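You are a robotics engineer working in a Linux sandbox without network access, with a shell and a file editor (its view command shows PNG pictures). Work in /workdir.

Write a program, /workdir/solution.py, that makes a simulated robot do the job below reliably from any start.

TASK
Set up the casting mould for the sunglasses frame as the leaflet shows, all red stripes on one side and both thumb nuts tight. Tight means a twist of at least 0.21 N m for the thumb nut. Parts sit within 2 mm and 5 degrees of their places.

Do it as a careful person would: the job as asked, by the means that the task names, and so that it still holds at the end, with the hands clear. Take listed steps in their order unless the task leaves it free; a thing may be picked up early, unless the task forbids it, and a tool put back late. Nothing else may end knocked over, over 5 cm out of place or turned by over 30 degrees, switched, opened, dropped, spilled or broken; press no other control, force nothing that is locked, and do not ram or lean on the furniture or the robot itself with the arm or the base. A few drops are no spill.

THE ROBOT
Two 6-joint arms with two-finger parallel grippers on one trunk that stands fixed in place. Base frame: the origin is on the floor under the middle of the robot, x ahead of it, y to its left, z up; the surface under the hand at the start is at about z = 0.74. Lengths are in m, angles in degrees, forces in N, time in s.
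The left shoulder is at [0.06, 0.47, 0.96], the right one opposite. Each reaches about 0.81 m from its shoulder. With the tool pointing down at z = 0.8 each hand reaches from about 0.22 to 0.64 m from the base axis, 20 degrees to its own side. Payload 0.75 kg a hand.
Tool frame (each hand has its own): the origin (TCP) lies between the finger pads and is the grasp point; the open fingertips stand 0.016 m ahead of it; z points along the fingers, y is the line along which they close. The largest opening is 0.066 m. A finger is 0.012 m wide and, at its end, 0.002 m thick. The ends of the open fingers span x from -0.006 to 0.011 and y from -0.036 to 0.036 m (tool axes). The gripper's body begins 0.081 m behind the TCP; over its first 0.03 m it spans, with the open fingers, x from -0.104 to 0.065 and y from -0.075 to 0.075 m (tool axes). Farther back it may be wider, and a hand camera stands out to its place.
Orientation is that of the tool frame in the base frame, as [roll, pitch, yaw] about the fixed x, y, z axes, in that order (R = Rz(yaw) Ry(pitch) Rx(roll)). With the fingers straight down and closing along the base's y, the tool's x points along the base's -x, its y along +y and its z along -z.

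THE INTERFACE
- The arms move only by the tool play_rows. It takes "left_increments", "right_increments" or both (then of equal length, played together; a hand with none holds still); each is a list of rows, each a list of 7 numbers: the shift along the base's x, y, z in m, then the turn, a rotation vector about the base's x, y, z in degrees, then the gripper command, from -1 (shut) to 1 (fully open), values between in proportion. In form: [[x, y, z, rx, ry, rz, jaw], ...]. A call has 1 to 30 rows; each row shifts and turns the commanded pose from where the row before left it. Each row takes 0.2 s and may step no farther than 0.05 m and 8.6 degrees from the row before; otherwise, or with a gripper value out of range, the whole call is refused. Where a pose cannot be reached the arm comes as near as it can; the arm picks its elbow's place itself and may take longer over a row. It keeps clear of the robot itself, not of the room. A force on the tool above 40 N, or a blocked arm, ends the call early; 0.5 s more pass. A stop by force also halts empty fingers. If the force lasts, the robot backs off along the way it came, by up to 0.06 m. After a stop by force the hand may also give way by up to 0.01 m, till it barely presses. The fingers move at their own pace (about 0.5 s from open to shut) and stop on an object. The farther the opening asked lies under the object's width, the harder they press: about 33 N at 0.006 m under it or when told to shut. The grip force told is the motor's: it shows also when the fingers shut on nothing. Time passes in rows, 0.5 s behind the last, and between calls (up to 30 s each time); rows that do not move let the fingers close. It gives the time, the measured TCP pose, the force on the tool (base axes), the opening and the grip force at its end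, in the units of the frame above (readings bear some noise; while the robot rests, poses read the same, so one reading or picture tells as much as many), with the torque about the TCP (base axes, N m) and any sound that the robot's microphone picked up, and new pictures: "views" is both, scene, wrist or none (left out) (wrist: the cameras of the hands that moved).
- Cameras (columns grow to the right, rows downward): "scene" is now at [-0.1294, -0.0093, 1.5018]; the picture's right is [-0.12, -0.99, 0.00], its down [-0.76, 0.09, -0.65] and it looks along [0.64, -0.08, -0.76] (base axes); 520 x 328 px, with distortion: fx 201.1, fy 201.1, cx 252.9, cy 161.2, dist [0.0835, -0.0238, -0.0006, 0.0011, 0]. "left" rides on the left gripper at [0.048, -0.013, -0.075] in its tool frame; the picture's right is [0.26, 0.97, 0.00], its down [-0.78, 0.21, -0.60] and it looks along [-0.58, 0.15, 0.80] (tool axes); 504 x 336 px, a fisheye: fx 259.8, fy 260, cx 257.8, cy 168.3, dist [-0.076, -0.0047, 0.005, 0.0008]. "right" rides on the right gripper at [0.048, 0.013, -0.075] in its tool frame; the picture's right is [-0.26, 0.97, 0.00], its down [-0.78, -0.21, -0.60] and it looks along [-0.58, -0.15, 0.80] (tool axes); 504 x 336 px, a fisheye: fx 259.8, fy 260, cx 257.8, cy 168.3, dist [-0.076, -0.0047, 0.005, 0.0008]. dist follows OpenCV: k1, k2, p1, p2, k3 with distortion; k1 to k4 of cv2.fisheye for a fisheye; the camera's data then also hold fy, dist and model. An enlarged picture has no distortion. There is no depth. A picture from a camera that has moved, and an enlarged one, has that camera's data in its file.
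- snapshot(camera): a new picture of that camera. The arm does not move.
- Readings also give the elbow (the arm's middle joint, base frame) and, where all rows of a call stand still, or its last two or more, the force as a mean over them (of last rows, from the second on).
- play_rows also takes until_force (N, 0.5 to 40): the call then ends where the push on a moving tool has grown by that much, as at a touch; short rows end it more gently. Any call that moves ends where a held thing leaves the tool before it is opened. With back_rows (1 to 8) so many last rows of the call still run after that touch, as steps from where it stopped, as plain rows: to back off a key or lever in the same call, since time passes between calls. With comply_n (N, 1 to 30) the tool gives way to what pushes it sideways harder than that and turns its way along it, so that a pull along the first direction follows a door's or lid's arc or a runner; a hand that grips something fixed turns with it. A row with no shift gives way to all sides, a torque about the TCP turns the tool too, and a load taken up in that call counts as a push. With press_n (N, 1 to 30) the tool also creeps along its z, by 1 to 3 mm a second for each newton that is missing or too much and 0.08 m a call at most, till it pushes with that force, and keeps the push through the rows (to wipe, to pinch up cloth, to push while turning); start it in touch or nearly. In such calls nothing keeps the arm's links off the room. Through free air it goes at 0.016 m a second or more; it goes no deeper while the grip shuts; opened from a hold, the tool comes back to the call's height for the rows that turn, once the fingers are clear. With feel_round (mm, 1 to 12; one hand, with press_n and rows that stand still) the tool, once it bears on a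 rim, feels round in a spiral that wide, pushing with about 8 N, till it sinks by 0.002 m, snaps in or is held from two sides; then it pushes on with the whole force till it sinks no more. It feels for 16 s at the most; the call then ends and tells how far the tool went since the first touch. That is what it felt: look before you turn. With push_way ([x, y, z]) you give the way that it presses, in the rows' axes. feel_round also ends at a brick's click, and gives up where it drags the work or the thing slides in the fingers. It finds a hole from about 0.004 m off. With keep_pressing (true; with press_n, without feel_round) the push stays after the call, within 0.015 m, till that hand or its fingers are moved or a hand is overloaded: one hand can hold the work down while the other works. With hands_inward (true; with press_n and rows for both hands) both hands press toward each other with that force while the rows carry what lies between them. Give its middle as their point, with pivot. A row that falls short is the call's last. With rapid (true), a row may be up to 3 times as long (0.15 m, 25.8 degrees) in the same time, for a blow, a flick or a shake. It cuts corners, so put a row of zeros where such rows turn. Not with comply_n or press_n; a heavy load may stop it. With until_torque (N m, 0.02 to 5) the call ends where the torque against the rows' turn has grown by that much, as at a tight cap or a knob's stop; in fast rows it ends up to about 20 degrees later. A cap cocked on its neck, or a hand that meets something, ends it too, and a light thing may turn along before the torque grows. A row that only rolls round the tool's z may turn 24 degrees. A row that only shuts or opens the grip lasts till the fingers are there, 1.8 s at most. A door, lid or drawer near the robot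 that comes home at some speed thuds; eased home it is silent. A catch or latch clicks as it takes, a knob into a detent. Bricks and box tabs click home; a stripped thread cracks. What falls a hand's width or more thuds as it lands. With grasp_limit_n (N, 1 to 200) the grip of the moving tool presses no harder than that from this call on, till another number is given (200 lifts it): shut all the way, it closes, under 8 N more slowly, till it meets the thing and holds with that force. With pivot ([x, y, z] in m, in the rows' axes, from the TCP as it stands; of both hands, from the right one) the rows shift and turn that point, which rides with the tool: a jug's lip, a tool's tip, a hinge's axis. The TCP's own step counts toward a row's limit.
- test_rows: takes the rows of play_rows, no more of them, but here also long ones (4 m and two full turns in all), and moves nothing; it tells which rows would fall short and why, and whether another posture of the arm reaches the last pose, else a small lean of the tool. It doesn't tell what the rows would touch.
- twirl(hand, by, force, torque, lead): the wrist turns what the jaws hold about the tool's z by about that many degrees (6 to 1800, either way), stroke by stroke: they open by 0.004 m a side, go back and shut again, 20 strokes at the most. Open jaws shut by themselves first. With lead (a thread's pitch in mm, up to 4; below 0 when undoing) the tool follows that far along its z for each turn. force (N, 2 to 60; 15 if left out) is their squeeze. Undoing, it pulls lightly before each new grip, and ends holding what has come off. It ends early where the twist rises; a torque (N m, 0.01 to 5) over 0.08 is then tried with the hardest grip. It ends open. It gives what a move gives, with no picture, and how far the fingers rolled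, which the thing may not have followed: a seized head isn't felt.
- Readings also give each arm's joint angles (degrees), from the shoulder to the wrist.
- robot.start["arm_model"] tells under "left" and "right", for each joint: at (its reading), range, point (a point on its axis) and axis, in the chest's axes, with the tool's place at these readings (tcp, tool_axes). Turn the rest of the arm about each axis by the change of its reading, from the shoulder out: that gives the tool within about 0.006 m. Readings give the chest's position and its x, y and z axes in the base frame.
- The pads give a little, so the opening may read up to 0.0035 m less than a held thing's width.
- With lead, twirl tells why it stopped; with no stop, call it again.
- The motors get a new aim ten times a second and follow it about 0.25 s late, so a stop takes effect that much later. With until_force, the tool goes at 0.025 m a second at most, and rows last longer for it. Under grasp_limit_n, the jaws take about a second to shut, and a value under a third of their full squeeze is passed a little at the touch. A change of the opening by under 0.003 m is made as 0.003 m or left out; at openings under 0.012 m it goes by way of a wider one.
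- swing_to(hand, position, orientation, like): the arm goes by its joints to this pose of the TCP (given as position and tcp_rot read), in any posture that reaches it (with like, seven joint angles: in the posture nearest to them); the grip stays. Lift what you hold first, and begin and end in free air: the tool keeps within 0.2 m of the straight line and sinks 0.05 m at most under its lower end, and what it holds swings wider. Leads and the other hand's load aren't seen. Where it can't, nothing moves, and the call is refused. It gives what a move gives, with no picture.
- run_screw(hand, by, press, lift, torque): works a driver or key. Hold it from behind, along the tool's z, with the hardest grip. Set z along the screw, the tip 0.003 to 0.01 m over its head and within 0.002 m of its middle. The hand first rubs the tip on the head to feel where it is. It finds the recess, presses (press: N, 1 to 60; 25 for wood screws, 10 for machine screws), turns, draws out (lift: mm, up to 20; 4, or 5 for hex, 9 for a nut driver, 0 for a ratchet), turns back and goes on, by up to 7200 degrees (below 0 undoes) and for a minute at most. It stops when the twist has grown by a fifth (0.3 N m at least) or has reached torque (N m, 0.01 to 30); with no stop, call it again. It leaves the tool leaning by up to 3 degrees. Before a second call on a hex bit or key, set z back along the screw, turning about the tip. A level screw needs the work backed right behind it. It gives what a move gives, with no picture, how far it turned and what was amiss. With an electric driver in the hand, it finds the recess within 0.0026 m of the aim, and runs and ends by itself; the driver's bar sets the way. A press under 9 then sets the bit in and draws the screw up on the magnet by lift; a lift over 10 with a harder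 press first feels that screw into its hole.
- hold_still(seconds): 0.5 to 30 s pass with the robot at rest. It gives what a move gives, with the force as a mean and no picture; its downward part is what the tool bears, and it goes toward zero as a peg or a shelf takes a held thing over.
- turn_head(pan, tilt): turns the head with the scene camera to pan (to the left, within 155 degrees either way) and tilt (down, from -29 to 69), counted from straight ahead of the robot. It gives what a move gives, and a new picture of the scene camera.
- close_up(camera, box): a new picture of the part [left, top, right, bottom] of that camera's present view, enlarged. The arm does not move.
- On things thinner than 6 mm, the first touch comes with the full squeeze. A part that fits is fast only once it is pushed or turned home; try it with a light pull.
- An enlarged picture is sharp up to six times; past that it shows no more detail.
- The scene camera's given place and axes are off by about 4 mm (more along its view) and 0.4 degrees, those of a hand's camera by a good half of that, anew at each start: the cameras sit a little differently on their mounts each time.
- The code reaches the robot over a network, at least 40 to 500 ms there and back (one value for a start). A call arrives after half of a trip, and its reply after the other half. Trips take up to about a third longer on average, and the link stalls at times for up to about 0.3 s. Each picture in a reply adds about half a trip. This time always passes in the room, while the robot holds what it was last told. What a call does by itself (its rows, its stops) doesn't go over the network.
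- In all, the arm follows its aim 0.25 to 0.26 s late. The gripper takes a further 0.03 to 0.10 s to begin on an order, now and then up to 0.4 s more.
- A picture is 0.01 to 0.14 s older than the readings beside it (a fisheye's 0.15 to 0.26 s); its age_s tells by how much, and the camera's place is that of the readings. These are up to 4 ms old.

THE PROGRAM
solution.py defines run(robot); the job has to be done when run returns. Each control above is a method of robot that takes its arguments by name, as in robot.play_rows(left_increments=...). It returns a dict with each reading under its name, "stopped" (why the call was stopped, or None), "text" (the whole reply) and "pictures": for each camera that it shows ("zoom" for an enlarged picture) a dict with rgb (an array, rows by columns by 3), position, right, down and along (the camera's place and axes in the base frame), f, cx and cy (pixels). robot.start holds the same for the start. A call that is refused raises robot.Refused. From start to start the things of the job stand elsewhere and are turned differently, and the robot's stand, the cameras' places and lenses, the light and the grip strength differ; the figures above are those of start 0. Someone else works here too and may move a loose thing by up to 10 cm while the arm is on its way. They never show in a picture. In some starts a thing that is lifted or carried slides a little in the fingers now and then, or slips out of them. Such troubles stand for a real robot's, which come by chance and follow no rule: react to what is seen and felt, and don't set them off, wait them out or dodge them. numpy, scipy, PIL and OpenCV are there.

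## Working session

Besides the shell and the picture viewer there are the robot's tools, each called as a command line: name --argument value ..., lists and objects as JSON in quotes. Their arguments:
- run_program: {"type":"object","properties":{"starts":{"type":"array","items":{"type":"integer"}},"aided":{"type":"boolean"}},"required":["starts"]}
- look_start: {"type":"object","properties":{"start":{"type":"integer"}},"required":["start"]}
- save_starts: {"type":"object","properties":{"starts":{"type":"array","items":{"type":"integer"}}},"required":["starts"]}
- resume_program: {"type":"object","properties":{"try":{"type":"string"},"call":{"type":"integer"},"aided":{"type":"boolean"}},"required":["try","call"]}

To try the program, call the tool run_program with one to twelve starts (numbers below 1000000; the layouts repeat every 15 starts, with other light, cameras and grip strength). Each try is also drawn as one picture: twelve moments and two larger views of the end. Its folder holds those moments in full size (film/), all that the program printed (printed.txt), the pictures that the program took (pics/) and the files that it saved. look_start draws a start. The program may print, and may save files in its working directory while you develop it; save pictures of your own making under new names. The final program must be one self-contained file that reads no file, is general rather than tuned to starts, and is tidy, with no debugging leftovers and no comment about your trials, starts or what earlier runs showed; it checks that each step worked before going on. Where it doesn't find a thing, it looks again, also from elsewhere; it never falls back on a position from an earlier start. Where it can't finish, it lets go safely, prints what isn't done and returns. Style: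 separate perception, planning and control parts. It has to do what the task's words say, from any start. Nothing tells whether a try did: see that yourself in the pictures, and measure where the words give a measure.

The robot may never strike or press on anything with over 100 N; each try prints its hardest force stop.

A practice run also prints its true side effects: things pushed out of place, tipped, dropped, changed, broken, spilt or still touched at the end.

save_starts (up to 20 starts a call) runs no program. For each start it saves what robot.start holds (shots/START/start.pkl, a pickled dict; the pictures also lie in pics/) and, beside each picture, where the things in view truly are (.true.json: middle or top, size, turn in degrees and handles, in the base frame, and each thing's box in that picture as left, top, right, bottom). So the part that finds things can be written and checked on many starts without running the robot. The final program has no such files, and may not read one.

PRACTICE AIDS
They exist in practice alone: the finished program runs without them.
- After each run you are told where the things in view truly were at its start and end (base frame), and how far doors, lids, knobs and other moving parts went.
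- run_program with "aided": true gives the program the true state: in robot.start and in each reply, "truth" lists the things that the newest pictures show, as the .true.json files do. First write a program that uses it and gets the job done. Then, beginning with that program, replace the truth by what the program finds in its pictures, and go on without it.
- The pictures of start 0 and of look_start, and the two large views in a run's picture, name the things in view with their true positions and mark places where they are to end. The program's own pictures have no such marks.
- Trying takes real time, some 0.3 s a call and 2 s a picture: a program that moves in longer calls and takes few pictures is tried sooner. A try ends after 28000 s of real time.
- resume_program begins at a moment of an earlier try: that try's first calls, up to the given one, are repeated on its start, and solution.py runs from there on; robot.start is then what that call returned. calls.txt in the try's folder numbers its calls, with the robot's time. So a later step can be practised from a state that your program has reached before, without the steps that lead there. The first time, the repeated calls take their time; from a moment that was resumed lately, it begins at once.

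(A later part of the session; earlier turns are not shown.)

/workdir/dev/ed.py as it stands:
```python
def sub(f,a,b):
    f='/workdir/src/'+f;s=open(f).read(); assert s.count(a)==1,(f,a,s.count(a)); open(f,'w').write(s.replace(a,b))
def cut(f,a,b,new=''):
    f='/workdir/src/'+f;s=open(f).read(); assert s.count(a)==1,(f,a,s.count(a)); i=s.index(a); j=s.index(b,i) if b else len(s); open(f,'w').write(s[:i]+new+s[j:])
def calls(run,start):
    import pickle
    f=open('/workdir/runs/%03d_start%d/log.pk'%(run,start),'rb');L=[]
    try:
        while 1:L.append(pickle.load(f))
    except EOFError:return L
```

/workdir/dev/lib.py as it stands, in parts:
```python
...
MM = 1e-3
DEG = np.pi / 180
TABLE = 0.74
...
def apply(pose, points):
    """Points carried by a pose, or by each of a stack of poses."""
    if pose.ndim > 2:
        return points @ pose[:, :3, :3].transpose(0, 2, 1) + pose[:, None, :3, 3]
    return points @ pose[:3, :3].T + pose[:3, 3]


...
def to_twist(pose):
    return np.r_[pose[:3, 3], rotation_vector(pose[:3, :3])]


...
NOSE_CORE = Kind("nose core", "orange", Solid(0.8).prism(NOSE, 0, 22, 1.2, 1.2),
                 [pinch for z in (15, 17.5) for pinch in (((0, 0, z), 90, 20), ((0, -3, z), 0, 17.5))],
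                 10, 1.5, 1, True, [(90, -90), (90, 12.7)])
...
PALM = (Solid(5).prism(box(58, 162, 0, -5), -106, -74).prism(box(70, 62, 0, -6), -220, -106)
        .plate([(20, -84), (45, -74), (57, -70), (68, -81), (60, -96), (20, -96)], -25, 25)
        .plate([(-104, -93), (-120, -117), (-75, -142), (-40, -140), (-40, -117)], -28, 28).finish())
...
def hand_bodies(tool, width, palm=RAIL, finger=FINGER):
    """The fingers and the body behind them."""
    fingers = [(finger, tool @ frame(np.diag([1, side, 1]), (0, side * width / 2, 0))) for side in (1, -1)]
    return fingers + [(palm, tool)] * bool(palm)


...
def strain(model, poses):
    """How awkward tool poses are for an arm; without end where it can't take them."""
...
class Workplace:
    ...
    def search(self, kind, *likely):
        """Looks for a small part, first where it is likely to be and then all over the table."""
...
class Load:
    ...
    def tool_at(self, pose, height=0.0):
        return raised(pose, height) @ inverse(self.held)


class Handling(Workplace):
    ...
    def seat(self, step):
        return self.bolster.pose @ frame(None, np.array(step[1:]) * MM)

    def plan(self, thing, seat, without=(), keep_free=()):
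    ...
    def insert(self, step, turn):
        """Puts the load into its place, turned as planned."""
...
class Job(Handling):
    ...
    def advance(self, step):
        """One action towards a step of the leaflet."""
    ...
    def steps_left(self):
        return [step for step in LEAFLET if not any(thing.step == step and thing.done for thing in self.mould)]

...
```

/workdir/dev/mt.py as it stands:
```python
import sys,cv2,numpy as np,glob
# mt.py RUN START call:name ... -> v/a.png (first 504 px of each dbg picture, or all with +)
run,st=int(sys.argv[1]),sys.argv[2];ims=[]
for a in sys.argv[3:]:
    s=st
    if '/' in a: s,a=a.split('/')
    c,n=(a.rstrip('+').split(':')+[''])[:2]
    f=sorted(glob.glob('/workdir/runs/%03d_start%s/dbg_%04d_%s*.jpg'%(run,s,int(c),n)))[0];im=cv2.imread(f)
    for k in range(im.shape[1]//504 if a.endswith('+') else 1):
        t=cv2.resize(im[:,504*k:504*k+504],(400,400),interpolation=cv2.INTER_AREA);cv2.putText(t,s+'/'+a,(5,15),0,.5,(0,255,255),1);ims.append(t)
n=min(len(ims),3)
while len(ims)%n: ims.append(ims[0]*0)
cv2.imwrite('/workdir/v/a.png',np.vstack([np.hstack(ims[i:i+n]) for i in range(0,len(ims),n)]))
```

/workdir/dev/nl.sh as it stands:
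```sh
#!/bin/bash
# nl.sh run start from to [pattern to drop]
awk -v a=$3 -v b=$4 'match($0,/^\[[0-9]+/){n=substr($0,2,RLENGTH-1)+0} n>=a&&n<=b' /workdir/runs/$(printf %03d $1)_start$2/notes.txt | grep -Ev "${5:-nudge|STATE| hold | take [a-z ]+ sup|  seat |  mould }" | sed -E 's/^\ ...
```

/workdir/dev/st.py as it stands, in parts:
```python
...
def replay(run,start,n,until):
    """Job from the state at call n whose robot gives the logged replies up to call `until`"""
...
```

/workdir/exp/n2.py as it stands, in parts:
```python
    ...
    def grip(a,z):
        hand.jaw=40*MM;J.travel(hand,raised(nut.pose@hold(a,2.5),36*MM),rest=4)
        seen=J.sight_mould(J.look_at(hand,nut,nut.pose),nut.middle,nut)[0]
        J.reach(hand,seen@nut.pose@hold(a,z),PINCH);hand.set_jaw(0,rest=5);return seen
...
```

```bash
cd /workdir/dev; cat > nu.py <<'EOF'
import sys,re,numpy as np
from ed import calls
run=int(sys.argv[1])
for st in map(int,sys.argv[2:]):
    L=calls(run,st)
    for k,c in enumerate(L):
        kw=c.get('kw',{})
        if kw.get('until_torque') and (c['r']['stopped'] or kw['until_torque']>.2):
            s='left' if 'left_increments' in kw else 'right'
            f=lambda k:'%6.1f T%5.2f z%.1f'%(L[k]['r'][s+'_joint angles'][6],L[k]['r'][s+'_ft_torque'][2],L[k]['r'][s+'_position'][2]*1e3)
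            rows=np.array(kw[s+'_increments']);m=re.search(r'row (\d+)',c['r']['stopped'] or '')
            n=int(m.group(1)) if m else len(rows)
            print(st,k,s[0],'u%.2f'%kw['until_torque'],'g%.0f'%L[k-1]['r'][s+'_grasp_force'],f(k-1),'| row %2d cmd %4.0f %s'%(n,-rows[:n,5].sum(),'S' if m else ' '),f(k),'|',*(['+%.0f'%-np.array(L[k+1]['kw'][s+'_increments'])[:,5].sum(),f(k+1)] if kw['until_torque']>.2 else []))
EOF
python3 nu.py 30 10 13 16 18 2; cat ../exp/n.py | head -60
```

```text
10 996 l u0.12 g25  159.0 T 0.02 z812.3 | row  4 cmd   30 S  139.5 T-0.20 z812.2 |
10 1011 l u0.22 g25  159.7 T 0.01 z814.0 | row 18 cmd   42 S  122.3 T-0.21 z814.9 | +18  105.0 T 0.20 z821.2
10 1030 r u0.22 g25 -160.0 T-0.02 z810.2 | row 22 cmd   49 S -115.3 T-0.11 z809.7 | +18  -98.3 T 0.19 z812.9
10 1046 r u0.22 g25 -160.4 T 0.03 z811.1 | row 21 cmd   49 S -116.1 T-0.08 z810.5 | +18  -98.5 T 0.19 z811.6
10 1205 r u0.12 g25   68.9 T-0.02 z811.9 | row  8 cmd   60 S  120.5 T-0.12 z811.8 |
10 1221 r u0.22 g25 -155.6 T-0.01 z810.4 | row  6 cmd   14 S -144.3 T-0.11 z810.3 | +19 -126.5 T 0.15 z811.0
10 1235 r u0.22 g25 -155.1 T-0.03 z811.1 | row 17 cmd   40 S -121.4 T-0.13 z811.3 | +19 -103.2 T 0.13 z811.6
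10 1252 r u0.22 g25 -154.0 T 0.01 z812.0 | row 14 cmd   33 S -128.0 T-0.21 z812.0 | +18 -111.1 T 0.09 z813.3
13 1335 l u0.12 g25  -66.4 T 0.07 z810.9 | row  6 cmd   45 S -101.7 T-0.15 z810.5 |
13 1353 l u0.22 g25  158.8 T-0.02 z810.3 | row 15 cmd   35 S  128.4 T-0.11 z810.6 | +18  111.2 T 0.17 z812.9
13 1369 l u0.22 g26  158.2 T 0.05 z812.0 | row  4 cmd    9 S  152.8 T-0.07 z812.1 | +18  135.8 T 0.20 z813.3
13 1384 l u0.22 g25  158.4 T-0.01 z812.2 | row  9 cmd   21 S  144.3 T-0.20 z811.6 | +18  127.2 T 0.19 z813.7
13 1550 r u0.12 g25   69.8 T 0.00 z811.2 | row 12 cmd   90 S  147.5 T-0.24 z811.0 |
13 1566 r u0.22 g25 -156.4 T-0.02 z810.1 | row  8 cmd   19 S -143.1 T-0.14 z810.0 | +20 -125.1 T 0.18 z810.8
13 1580 r u0.22 g25 -156.4 T-0.02 z807.8 | row 10 cmd   24 S -138.6 T-0.22 z807.8 | +19 -120.0 T 0.10 z808.9
13 1594 r u0.12 g24 -156.4 T 0.03 z810.5 | row  3 cmd   23 S -152.7 T-0.23 z810.4 |
13 1611 r u0.22 g25 -156.1 T 0.04 z808.9 | row  8 cmd   19 S -140.9 T-0.16 z808.9 | +20 -122.5 T 0.09 z809.2
16 851 l u0.12 g29  156.7 T 0.01 z816.6 | row  6 cmd   45 S  120.5 T-0.05 z816.5 |
16 995 l u0.12 g28  158.5 T-0.03 z810.3 | row  3 cmd   23 S  150.9 T-0.24 z810.0 |
16 1012 l u0.22 g28  158.3 T 0.00 z807.0 | row  8 cmd   19 S  145.5 T-0.05 z807.2 | +20  126.6 T 0.24 z810.1
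16 1028 l u0.22 g28  157.9 T-0.04 z809.9 | row 22 cmd   49    109.7 T 0.17 z811.4 | +19   91.4 T 0.28 z811.6
16 1043 l u0.22 g28  157.8 T-0.03 z807.1 | row 22 cmd   49    109.4 T 0.08 z809.5 | +19   91.0 T 0.18 z809.7
16 1059 l u0.22 g29  158.2 T 0.02 z807.7 | row 22 cmd   49    110.3 T 0.22 z808.9 | +19   92.0 T 0.31 z809.7
16 1212 r u0.12 g28   70.3 T 0.02 z810.7 | row  8 cmd   60 S  123.0 T-0.18 z810.6 |
16 1230 r u0.22 g28 -155.3 T-0.01 z812.4 | row 22 cmd   49   -107.4 T 0.17 z813.1 | +19  -88.5 T 0.17 z813.2
16 1245 r u0.22 g28 -153.9 T-0.03 z811.8 | row  6 cmd   15 S -144.1 T-0.14 z811.8 | +18 -126.6 T 0.17 z813.3
16 1261 r u0.22 g28 -153.7 T 0.01 z811.1 | row 22 cmd   50   -105.4 T 0.21 z811.7 | +19  -87.1 T 0.24 z812.2
16 1275 r u0.22 g28 -153.3 T-0.03 z811.5 | row 22 cmd   49   -105.4 T 0.15 z812.0 | +19  -86.8 T 0.16 z812.2
16 1290 r u0.22 g28 -152.8 T 0.07 z812.1 | row 22 cmd   49   -104.9 T 0.20 z812.6 | +18  -86.2 T 0.17 z812.7
16 1304 r u0.22 g28 -159.6 T-0.01 z810.6 | row 20 cmd   47 S -116.1 T-0.11 z811.0 | +19  -97.7 T 0.09 z812.3
16 1320 r u0.12 g29 -159.9 T-0.02 z810.1 | row  2 cmd   15 S -157.9 T-0.18 z810.0 |
16 1333 r u0.22 g28 -160.1 T 0.03 z810.8 | row 20 cmd   47 S -117.7 T-0.10 z811.3 | +18 -100.4 T 0.05 z812.5
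18 872 l u0.12 g33  -64.2 T 0.09 z808.7 | row  6 cmd   45 S  -99.9 T-0.16 z808.8 |
18 888 l u0.22 g33  161.7 T 0.08 z809.5 | row 17 cmd   40 S  125.9 T-0.15 z809.4 | +20  107.0 T 0.15 z811.3
18 905 l u0.22 g33  154.7 T 0.02 z811.1 | row  3 cmd    7 S  152.2 T-0.36 z811.1 | +19  136.2 T 0.37 z812.4
18 951 r u0.12 g33 -159.9 T-0.02 z817.8 | row  4 cmd   30 S -135.5 T-0.10 z817.5 |
18 986 r u0.12 g33 -159.5 T-0.01 z817.9 | row  9 cmd   68 S -103.1 T-0.09 z817.6 |
18 1099 r u0.12 g33 -155.5 T 0.00 z809.0 | row 30 cmd  225 S   64.6 T-0.24 z808.3 |
18 1116 r u0.22 g33 -154.4 T 0.01 z812.0 | row  9 cmd   21 S -136.2 T-0.12 z812.3 | +19 -118.4 T 0.14 z813.2
18 1130 r u0.22 g32 -154.5 T-0.01 z813.1 | row  8 cmd   19 S -141.2 T-0.32 z813.1 | +19 -123.8 T 0.25 z814.1
18 1144 r u0.22 g33 -154.0 T 0.05 z811.7 | row  9 cmd   21 S -137.6 T-0.21 z811.9 | +19 -120.9 T 0.20 z812.9
2 838 l u0.12 g33  -65.1 T 0.03 z809.4 | row  7 cmd   53 S -110.5 T-0.11 z809.1 |
2 855 l u0.22 g33  159.9 T 0.05 z811.5 | row  6 cmd   14 S  148.0 T-0.07 z811.4 | +19  131.6 T 0.34 z812.8
2 1005 r u0.12 g33   72.4 T 0.02 z812.5 | row  9 cmd   68 S  134.8 T-0.16 z812.1 |
2 1023 r u0.22 g33 -160.0 T-0.02 z812.6 | row  4 cmd   10 S -156.2 T-0.33 z812.6 | +20 -138.2 T 0.21 z813.0
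2 1040 r u0.22 g33 -159.7 T-0.01 z811.8 | row  4 cmd   10 S -153.1 T-0.09 z811.8 | +19 -135.0 T 0.22 z812.8
2 1058 r u0.22 g33 -159.2 T 0.01 z811.4 | row  4 cmd   10 S -151.9 T-0.29 z811.5 | +18 -134.8 T 0.15 z812.4
def body(J,r):
    nut=[t for t in J.mould if t.kind is NUT][-1]
    for k in range(10):
        out=J.tighten(nut)
        if out: break
    hand,holds,seen=out;s=hand.side
    def look():
        J.cameras.wide(s);T=[t for t in r.truth if 'nut' in t['name'] and t['centre'][2]>.79];return T
    r.note('NUT',look())
    for limit in(.15,.2,.25,.3,.35,.45,.6,5):
        hand.ease();hand.set_jaw(46*MM,rest=3)
        path=hand.model.joints_for(seen@nut.pose@holds)
        k=np.abs(path[:,5]-hand.q[5]).argmin()
        if k>25: hand.glide(raised(hand.pose,30*MM));hand.sweep(hand.model.joints_for(raised(seen@nut.pose@holds[3],30*MM)),rest=4);k=3;J.study(hand,nut);J.reach(hand,seen@nut.pose@holds[k],PINCH)
        J.study(hand,nut);hand.settle(seen@nut.pose@holds[k],PINCH,.6*MM)
        hand.set_jaw(0,rest=5);t0=hand.torque[2];q0=hand.q[5];g=r.last['r'][s+'_grasp_force']
        path=hand.model.joints_for(seen@nut.pose@holds)
        fine=np.concatenate([np.linspace(path[i],path[i+1],4)[1:] for i in range(k,k+8)])
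        st=hand.follow(fine-path[k]+hand.q,3,False,until_torque=limit)
        r.note('LIMIT',limit,'grip',g,'t0',t0,'t',hand.torque[2],'turned %.1f'%((hand.q[5]-q0)/DEG),'w',hand.width,st,[(t.get('turn',t.get('yaw')),t['centre']) for t in look()],r.last['r']['text'][-200:] if 0 else '')
    r.note('DONE')
```

```bash
cd /workdir; ls runs | grep -E '^02[678]'; grep -hE "LIMIT|NUT|SOUND" runs/02[678]_start*/notes.txt | sed -E 's/ +/ /g; s/stopped in row ([0-9]+)[^[]*/S\1 /' | cut -c1-200 | head -70; ls exp
```

```text
026_start7
027_start7
028_start7
[501|1043|437|7] NUT [{'name': 'thumb nut', 'centre': [0.391, 0.055, 0.8], 'size': [0.028, 0.028, 0.015], 'yaw': -118.0, 'tilt': 0, 'foot_top_z': [0.793, 0.808]}]
[522|1078|473|9] LIMIT 0.15 grip 26.9 t0 0.01 t -0.22 turned 1.4 w 0.0266 S3 [(-118.0, [0.391, 0.055, 0.8])] 
[532|1091|509|9] LIMIT 0.2 grip 27.1 t0 0.11 t -0.15 turned 22.5 w 0.0269 S10 [(-119.0, [0.392, 0.055, 0.8])] 
[540|1107|566|10] LIMIT 0.25 grip 26.6 t0 0.09 t 0.19 turned 60.2 w 0.0269 None [(-121.0, [0.395, 0.054, 0.802])] 
[553|1134|627|11] LIMIT 0.3 grip 27.5 t0 0.02 t 0.26 turned 59.5 w 0.0266 None [(-122.0, [0.393, 0.055, 0.8])] 
[561|1152|686|13] LIMIT 0.35 grip 27.1 t0 0.15 t 0.29 turned 59.1 w 0.0266 None [(-124.0, [0.393, 0.055, 0.8])] 
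[581|1190|749|14] LIMIT 0.45 grip 26.9 t0 0.01 t 0.13 turned 59.0 w 0.0241 None [(-124.0, [0.392, 0.055, 0.8])] 
[590|1208|803|15] LIMIT 0.6 grip 27.5 t0 -0.04 t 0.35 turned 59.3 w 0.0269 None [(-125.0, [0.391, 0.055, 0.8])] 
[599|1222|842|17] LIMIT 5 grip 27.2 t0 0.01 t 0.17 turned 59.6 w 0.0266 None [(-126.0, [0.391, 0.055, 0.8])] 
a.py
b.py
common.py
data.py
from.txt
n.py
n2.py
w.py
x.py
```

```bash
cd /workdir/dev; grep -hE "turned thumb nut False" ../runs/030_start{10,13,16,18,2}/notes.txt | awk '{printf "%s ", $(NF-2)} END {print ""}'; grep -E "\] +nut " ../runs/030_start{10,13}/notes.txt | sed -E 's/.*start//; s/notes.txt//; s/ +/ /g' | awk '{printf "%s %.1f|", $1,$5}' | sed -E 's/\|[0-9]+\|[0-9]+\|[0-9]+\]//g'; ls ../runs/030_start10/dbg_1240* ../runs/030_start10/dbg_124[0-9]*
```

```text
0.09 0.08 0.09 0.07 0.09 0.15 0.08 0.0 0.12 0.12 0.13 0.16 0.02 0.09 0.07 0.1 0.07 0.07 0.13 0.08 0.15 0.04 0.03 0.13 0.1 0.13 0.1 0.09 0.09 0.06 0.09 0.11 0.06 0.08 0.22 0.16 0.1 0.12 0.12 0.09 0.15 0.09 0.05 0.1 0.06 0.05 0.11 0.08 0.09 0.13 0.07 0.1 0.09 0.11 0.16 0.13 0.1 0.11 0.12 0.09 0.11 0.12 0.07 0.14 0.1 0.12 0.1 
10/:[854 7.1|10/:[876 6.3|10/:[894 5.2|10/:[912 3.7|10/:[931 2.9|10/:[948 2.0|10/:[967 0.6|10/:[986 0.0|10/:[1002 0.0|10/:[1020 0.0|10/:[1037 0.0|10/:[1090 6.9|10/:[1107 5.7|10/:[1123 4.9|10/:[1139 3.6|10/:[1154 2.5|10/:[1172 1.6|10/:[1196 0.4|10/:[1212 0.0|10/:[1228 0.0|10/:[1242 0.0|13/:[1220 7.5|13/:[1237 6.1|13/:[1253 4.6|13/:[1269 3.6|13/:[1285 2.3|13/:[1300 1.5|13/:[1320 0.3|13/:[1342 0.0|13/:[1360 0.0|13/:[1376 0.0|13/:[1439 7.4|13/:[1455 6.2|13/:[1471 5.5|13/:[1487 4.3|13/:[1503 3.1|13/:[1521 1.8|13/:[1539 0.7|13/:[1557 0.0|13/:[1573 0.0|13/:[1587 0.0|13/:[1600 0.0|../runs/030_start10/dbg_1242_grip_nut.jpg
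../runs/030_start10/dbg_1242_sight_mould.jpgls: cannot access '../runs/030_start10/dbg_1240*': No such file or directory
```

```bash
cd /workdir; cat exp/n2.py; for r in 026 027 028; do echo $r; grep -hvE "nudge|STATE|fit " runs/${r}_start7/notes.txt | sed -E 's/^\[([0-9]+)\|[0-9|]+\] */\1 /; s/ +/ /g; s/stopped in row ([0-9]+)[^[]*/S\1 /' | cut -c1-150 | grep -vE "^[0-9]+ (pinch|stroke|seat|TRUTH)" | tail -32; done
```

```text
def body(J,r):
    nut=[t for t in J.mould if t.kind is NUT][-1];hand=J.hands['left'];s='left'
    nut.pose=J.seat(nut.step)
    def yaw():
        J.cameras.wide(s);T=[t for t in r.truth if 'nut' in t['name'] and t['centre'][2]>.79];return T[0]['yaw'] if T else None
    lean=-np.arctan2(PINCH[0],PINCH[2]+.2)
    def hold(a,z): 
        R=rot_z(-a*DEG)@rot_y(np.pi+lean);return frame(R,UP*z*MM-R@PINCH)
    def grip(a,z):
        hand.jaw=40*MM;J.travel(hand,raised(nut.pose@hold(a,2.5),36*MM),rest=4)
        seen=J.sight_mould(J.look_at(hand,nut,nut.pose),nut.middle,nut)[0]
        J.reach(hand,seen@nut.pose@hold(a,z),PINCH);hand.set_jaw(0,rest=5);return seen
    def steps(seen,a,z,n,d):
        out=[];base=hand.q-hand.model.joints_for(seen@nut.pose@hold(a,z));y=[]
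        for k in range(1,n+1):
            hand.follow([base+hand.model.joints_for(seen@nut.pose@hold(a+d*(k-h),z)) for h in(.5,0)],0,False)
            out.append('%.2f'%hand.torque[2]);y.append(yaw())
        r.note('STEPS',a,z,d,'w',hand.width,' '.join(out),'| yaw',*y);return a+d*n
    def free(): hand.ease();J.withdraw(hand)
    opts=[a for a in(-30,150) if abs(hand.model.joints_for(nut.pose@hold(a+30,0))[5])<120*DEG];a0=opts[0];r.note('a0',a0)
    out=J.tighten(nut,.12);r.note('stop',bool(out),yaw())
    if out: free()
    seen=grip(a0,2.5);a=steps(seen,a0,2.5,12,5);a=steps(seen,a,2.5,14,-5);a=steps(seen,a,2.5,22,5);free()
    seen=grip(a0,-8);a=steps(seen,a0,-8,12,5);a=steps(seen,a,-8,12,-5);a=steps(seen,a,-8,12,5);free()
    r.note('DONE')
026
0 /workdir/runs/026_start7
379 RESUMED /workdir/runs/025_start7/state_0379.pk
393 turned thumb nut None 0.0 0.1 [-7.3 7.8 1.5] 0.0266 156.62435472599267
399 nut thumb nut [-1.38 0.37 6.22] [401.63 -41.81]
406 turned thumb nut None 0.11 0.07 [-10.5 12.6 -0.2] 0.0266 156.67226058384267
412 nut thumb nut [-1.05 0.16 5.41] [401.9 -41.32]
416 turned thumb nut None -0.02 0.14 [-3.8 4. 1.1] 0.0266 156.30999008562938
422 nut thumb nut [-0.46 0.42 3.85] [401.89 -41.46]
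427 turned thumb nut None 0.03 0.11 [-3.5 2.4 0.9] 0.0266 156.24154638897053
433 nut thumb nut [-0.69 0.35 2.75] [400.84 -41.07]
437 turned thumb nut None 0.03 0.11 [-9.6 10.9 0.1] 0.0266 155.78608008193007
443 nut thumb nut [-0.64 0.42 1.5 ] [401.15 -40.7 ]
447 turned thumb nut None -0.02 0.09 [-11.1 12.5 -0.7] 0.0266 155.69145210444904
453 nut thumb nut [ 0. -0. 1.5] [411.81 -24.02]
463 turned thumb nut None 0.08 0.14 [-7.8 0.8 6.1] 0.0 163.48553928834755
469 FAIL sight_mould:1829 < study:1912 < tighten:2088 < body:2150 Trouble('the mould is not where it was')
469 end
027
0 /workdir/runs/027_start7
379 RESUMED /workdir/runs/025_start7/state_0379.pk
384 nut thumb nut 7.277006486039794 [401.86 -42.22] sup 0.66 n 422
395 turned thumb nut None -0.04 0.11 [-7.4 8.3 0.3] 0.0266 156.85123264967157
403 nut thumb nut 5.817115054033928 [401.53 -41.82] sup 0.71 n 424
414 turned thumb nut None -0.01 0.11 [-3.8 2. 2.8] 0.0266 155.7443378235131
422 nut thumb nut 4.661450742976969 [401.01 -41.33] sup 0.68 n 424
432 turned thumb nut None 0.04 0.07 [-0.9 1.5 3.4] 0.0266 156.02561558783074
440 nut thumb nut 3.897409074171465 [400.91 -41.37] sup 0.72 n 422
450 turned thumb nut None 0.02 0.09 [ 7.8 -8.7 6. ] 0.0266 155.77505423424682
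458 nut thumb nut 2.5216106627085066 [400.75 -41.09] sup 0.70 n 422
467 turned thumb nut None 0.0 0.1 [ 0.6 -1.7 3.6] 0.0266 156.0689485327326
475 nut thumb nut 1.6643981999824309 [400.79 -40.79] sup 0.73 n 416
485 turned thumb nut None 0.02 0.11 [-7.1 9.2 1.4] 0.0266 155.66924858418767
492 nut thumb nut 0.39789272496160155 [400.56 -41.02] sup 0.71 n 422
500 STOPPED play_rows S10 
500 turned thumb nut S10 [-3.2 5.3 -1.4] 0.0266 132.1819379009314
501 NUT [{'name': 'thumb nut', 'centre': [0.391, 0.055, 0.8], 'size': [0.028, 0.028, 0.015], 'yaw': -118.0, 'tilt': 0, 'foot_top_z': [0.793, 0.808]}]
521 STOPPED play_rows S3 
522 LIMIT 0.15 grip 26.9 t0 0.01 t -0.22 turned 1.4 w 0.0266 S3 [(-118.0, [0.391, 0.055, 0.8])] 
531 STOPPED play_rows S10 
532 LIMIT 0.2 grip 27.1 t0 0.11 t -0.15 turned 22.5 w 0.0269 S10 [(-119.0, [0.392, 0.055, 0.8])] 
540 LIMIT 0.25 grip 26.6 t0 0.09 t 0.19 turned 60.2 w 0.0269 None [(-121.0, [0.395, 0.054, 0.802])] 
553 LIMIT 0.3 grip 27.5 t0 0.02 t 0.26 turned 59.5 w 0.0266 None [(-122.0, [0.393, 0.055, 0.8])] 
561 LIMIT 0.35 grip 27.1 t0 0.15 t 0.29 turned 59.1 w 0.0266 None [(-124.0, [0.393, 0.055, 0.8])] 
581 LIMIT 0.45 grip 26.9 t0 0.01 t 0.13 turned 59.0 w 0.0241 None [(-124.0, [0.392, 0.055, 0.8])] 
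590 LIMIT 0.6 grip 27.5 t0 -0.04 t 0.35 turned 59.3 w 0.0269 None [(-125.0, [0.391, 0.055, 0.8])] 
599 LIMIT 5 grip 27.2 t0 0.01 t 0.17 turned 59.6 w 0.0266 None [(-126.0, [0.391, 0.055, 0.8])] 
599 DONE
599 end
028
0 /workdir/runs/028_start7
488 RESUMED /workdir/runs/027_start7/state_0488.pk
488 a0 -30
492 nut thumb nut 0.5760701690484815 [400.66 -40.97] sup 0.70 n 424
501 STOPPED play_rows S8 
501 turned thumb nut S8 [-3.8 5.6 -0.6] 0.0266 121.13918025503088
502 stop True -109.0
540 STEPS -30 2.5 5 w 0.0269 0.36 0.26 0.08 0.25 0.37 0.30 0.26 0.27 0.33 0.42 0.36 0.28 | yaw -113.0 -114.0 -114.0 -114.0 -115.0 -118.0 -118.0 -118.0
568 STEPS 30 2.5 -5 w 0.0266 -0.21 -0.21 -0.24 -0.30 -0.19 -0.23 -0.17 -0.12 -0.03 -0.09 -0.02 0.01 -0.05 -0.05 | yaw -119.0 -118.0 -118.0 -116.0 -111
612 STEPS -40 2.5 5 w 0.0269 0.03 0.05 0.06 0.07 0.05 0.11 0.09 0.25 0.21 0.27 0.28 0.34 0.37 0.28 0.17 0.17 0.27 0.29 0.25 0.18 0.35 0.39 | yaw -70.0
651 STEPS -30 -8 5 w 0.0244 0.33 0.32 0.24 0.26 0.17 0.26 0.39 0.33 0.26 0.24 0.38 0.50 | yaw -121.0 -123.0 -125.0 -125.0 -125.0 -125.0 -125.0 -125.0 
675 STEPS 30 -8 -5 w 0.0246 -0.17 -0.29 -0.35 -0.33 -0.22 -0.36 -0.35 -0.30 -0.24 -0.23 -0.37 -0.56 | yaw -127.0 -126.0 -126.0 -126.0 -126.0 -125.0 -1
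699 STEPS -30 -8 5 w 0.0244 0.12 0.28 0.34 0.27 0.21 0.23 0.32 0.32 0.24 0.27 0.30 0.42 | yaw -124.0 -126.0 -128.0 -128.0 -128.0 -128.0 -128.0 -128.0 
702 DONE
702 end
```

```bash
cd /workdir; grep -h STEPS runs/028_start7/notes.txt | sed -E 's/^\[([0-9]+)\|[0-9|]+\] */\1 /; s/\.0 / /g'; ls runs/030_start10/ | grep state | tail -22 | tr '\n' ' '; python3 dev/mt.py 30 10 1242:grip_nut+
```

```text
540 STEPS -30 2.5 5 w 0.0269 0.36 0.26 0.08 0.25 0.37 0.30 0.26 0.27 0.33 0.42 0.36 0.28 | yaw -113 -114 -114 -114 -115 -118 -118 -118 -118 -118 -118 -119.0
568 STEPS 30 2.5 -5 w 0.0266 -0.21 -0.21 -0.24 -0.30 -0.19 -0.23 -0.17 -0.12 -0.03 -0.09 -0.02 0.01 -0.05 -0.05 | yaw -119 -118 -118 -116 -111 -106 -101 -96 -90 -85 -80 -75 -70 -65.0
612 STEPS -40 2.5 5 w 0.0269 0.03 0.05 0.06 0.07 0.05 0.11 0.09 0.25 0.21 0.27 0.28 0.34 0.37 0.28 0.17 0.17 0.27 0.29 0.25 0.18 0.35 0.39 | yaw -70 -75 -80 -85 -90 -94 -99 -104 -108 -112 -115 -116 -118 -118 -119 -119 -119 -119 -119 -119 -119 -120.0
651 STEPS -30 -8 5 w 0.0244 0.33 0.32 0.24 0.26 0.17 0.26 0.39 0.33 0.26 0.24 0.38 0.50 | yaw -121 -123 -125 -125 -125 -125 -125 -125 -125 -126 -126 -127.0
675 STEPS 30 -8 -5 w 0.0246 -0.17 -0.29 -0.35 -0.33 -0.22 -0.36 -0.35 -0.30 -0.24 -0.23 -0.37 -0.56 | yaw -127 -126 -126 -126 -126 -125 -125 -125 -125 -124 -124 -124.0
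699 STEPS -30 -8 5 w 0.0244 0.12 0.28 0.34 0.27 0.21 0.23 0.32 0.32 0.24 0.27 0.30 0.42 | yaw -124 -126 -128 -128 -128 -128 -128 -128 -128 -128 -128 -129.0
state_0927.pk state_0944.pk state_0963.pk state_0982.pk state_0999.pk state_1015.pk state_1034.pk state_1050.pk state_1087.pk state_1103.pk state_1119.pk state_1135.pk state_1150.pk state_1168.pk state_1191.pk state_1208.pk state_1225.pk state_1239.pk state_1256.pk state_1281.pk state_1312.pk state_1351.pk 
```

View /workdir/v/a.png

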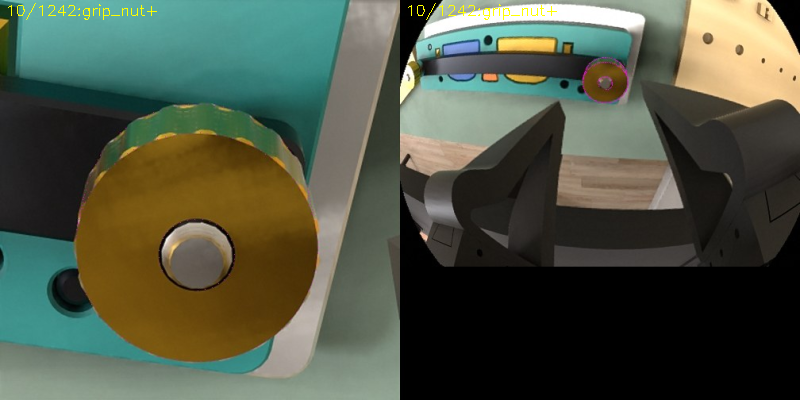

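```bash
cd /workdir/dev; ./nl.sh 30 13 476 506 'STATE|nudge' | cut -c1-150; cat > /tmp/t2.py <<'EOF'
import sys;sys.path.insert(0,'/workdir/dev')
from st import *
import glob
n=max(int(f[-7:-3]) for f in glob.glob(f'/workdir/runs/030_start13/state_*.pk') if int(f[-7:-3])<=478)
J=replay(30,13,n,493);step=J.steps_left()[0]
th=[t for t in J.loose if t.kind is NOSE_CORE][0]
m=J.plan(th,J.seat(step));print(m.cost,m.grip.point,m.grip.pose)
try: J.advance(step)
except BaseException as e: print('exc',repr(e))
L=J.load;t=to_twist(L.held@L.grip.pose);print(t[:3]/MM,t[3:]/DEG,(apply(L.held@L.grip.pose,L.grip.point)-L.grip.point)/MM)
for nm,tool in(('nom',m.end@m.grip.pose),('act',L.tool_at(m.end))):
    print(nm,(apply(tool,PALM.corners)[:,2].min()-TABLE)/MM,[(apply(p,s.corners)[:,2].min()-TABLE)/MM for s,p in hand_bodies(tool,.023,None)],strain(L.hand.model,tool))
EOF
python3 /tmp/t2.py; ls ../runs/030_start13 | grep -v -E 'dbg|state'
```

```text
478 step 7 nose core
478 plan nose core right cost 2.78 w18 final False lean 40>50 q [-9. 47. 93. -1. 91. -3.] end [345. -510. 740.]
482 fit pinch mm [-0.41 0.06 0.61] deg [0.62 0.09 0.2] sup 0.67 n 470
489 pinch [-0.96 -0.54 0.42] [-0.24 0.08 -0.21]
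493 fit check_hold mm [-0.54 0.42 -0.37] deg [-0.31 -0.29 -2.03] sup 0.70 n 353
493 fit check_hold mm [-0.54 0.42 -0.37] deg [-0.31 -0.29 -2.04] sup 0.70 n 353
493 fit check_hold mm [-0.54 0.43 -0.37] deg [-0.07 -0.29 -2.1] sup 0.70 n 353
493 carry 7 nose core
493 replan nose core right cost 4.47 w18 final False lean 50>40 q [73. 55. 69. -46. 68. 113.] end [355. -16. 750.]
498 fit check_hold mm [0.02 0.02 -0.13] deg [-0.04 -0.06 0.06] sup 0.75 n 355
498 fit check_hold mm [0.03 0.02 -0.14] deg [-0.04 -0.06 0.06] sup 0.75 n 355
506 step 7 nose core
506 plan nose core right cost 2.78 w18 final False lean 40>50 q [-9. 47. 93. -1. 91. -3.] end [345. -510. 740.]
2.780287504196167 [0.   0.   0.02] [[-0.   -1.   -0.    0.  ]
 [-0.64  0.   -0.77  0.01]
 [ 0.77  0.   -0.64  0.02]
 [ 0.    0.    0.    1.  ]]
[-0.86  0.5  -0.04] [-0.31 -0.18 -2.03] [-0.91  0.44 -0.03]
nom 2.0096557941399196 [np.float64(10.924988423873794), np.float64(10.924988423873794)] 0.21437389015375935
act 1.412897923444345 [np.float64(11.217225331006109), np.float64(11.965893696552653)] 0.21875442169705658
calls.txt
film
film.png
log.pk
notes.txt
pics
printed.txt
solution.py
```

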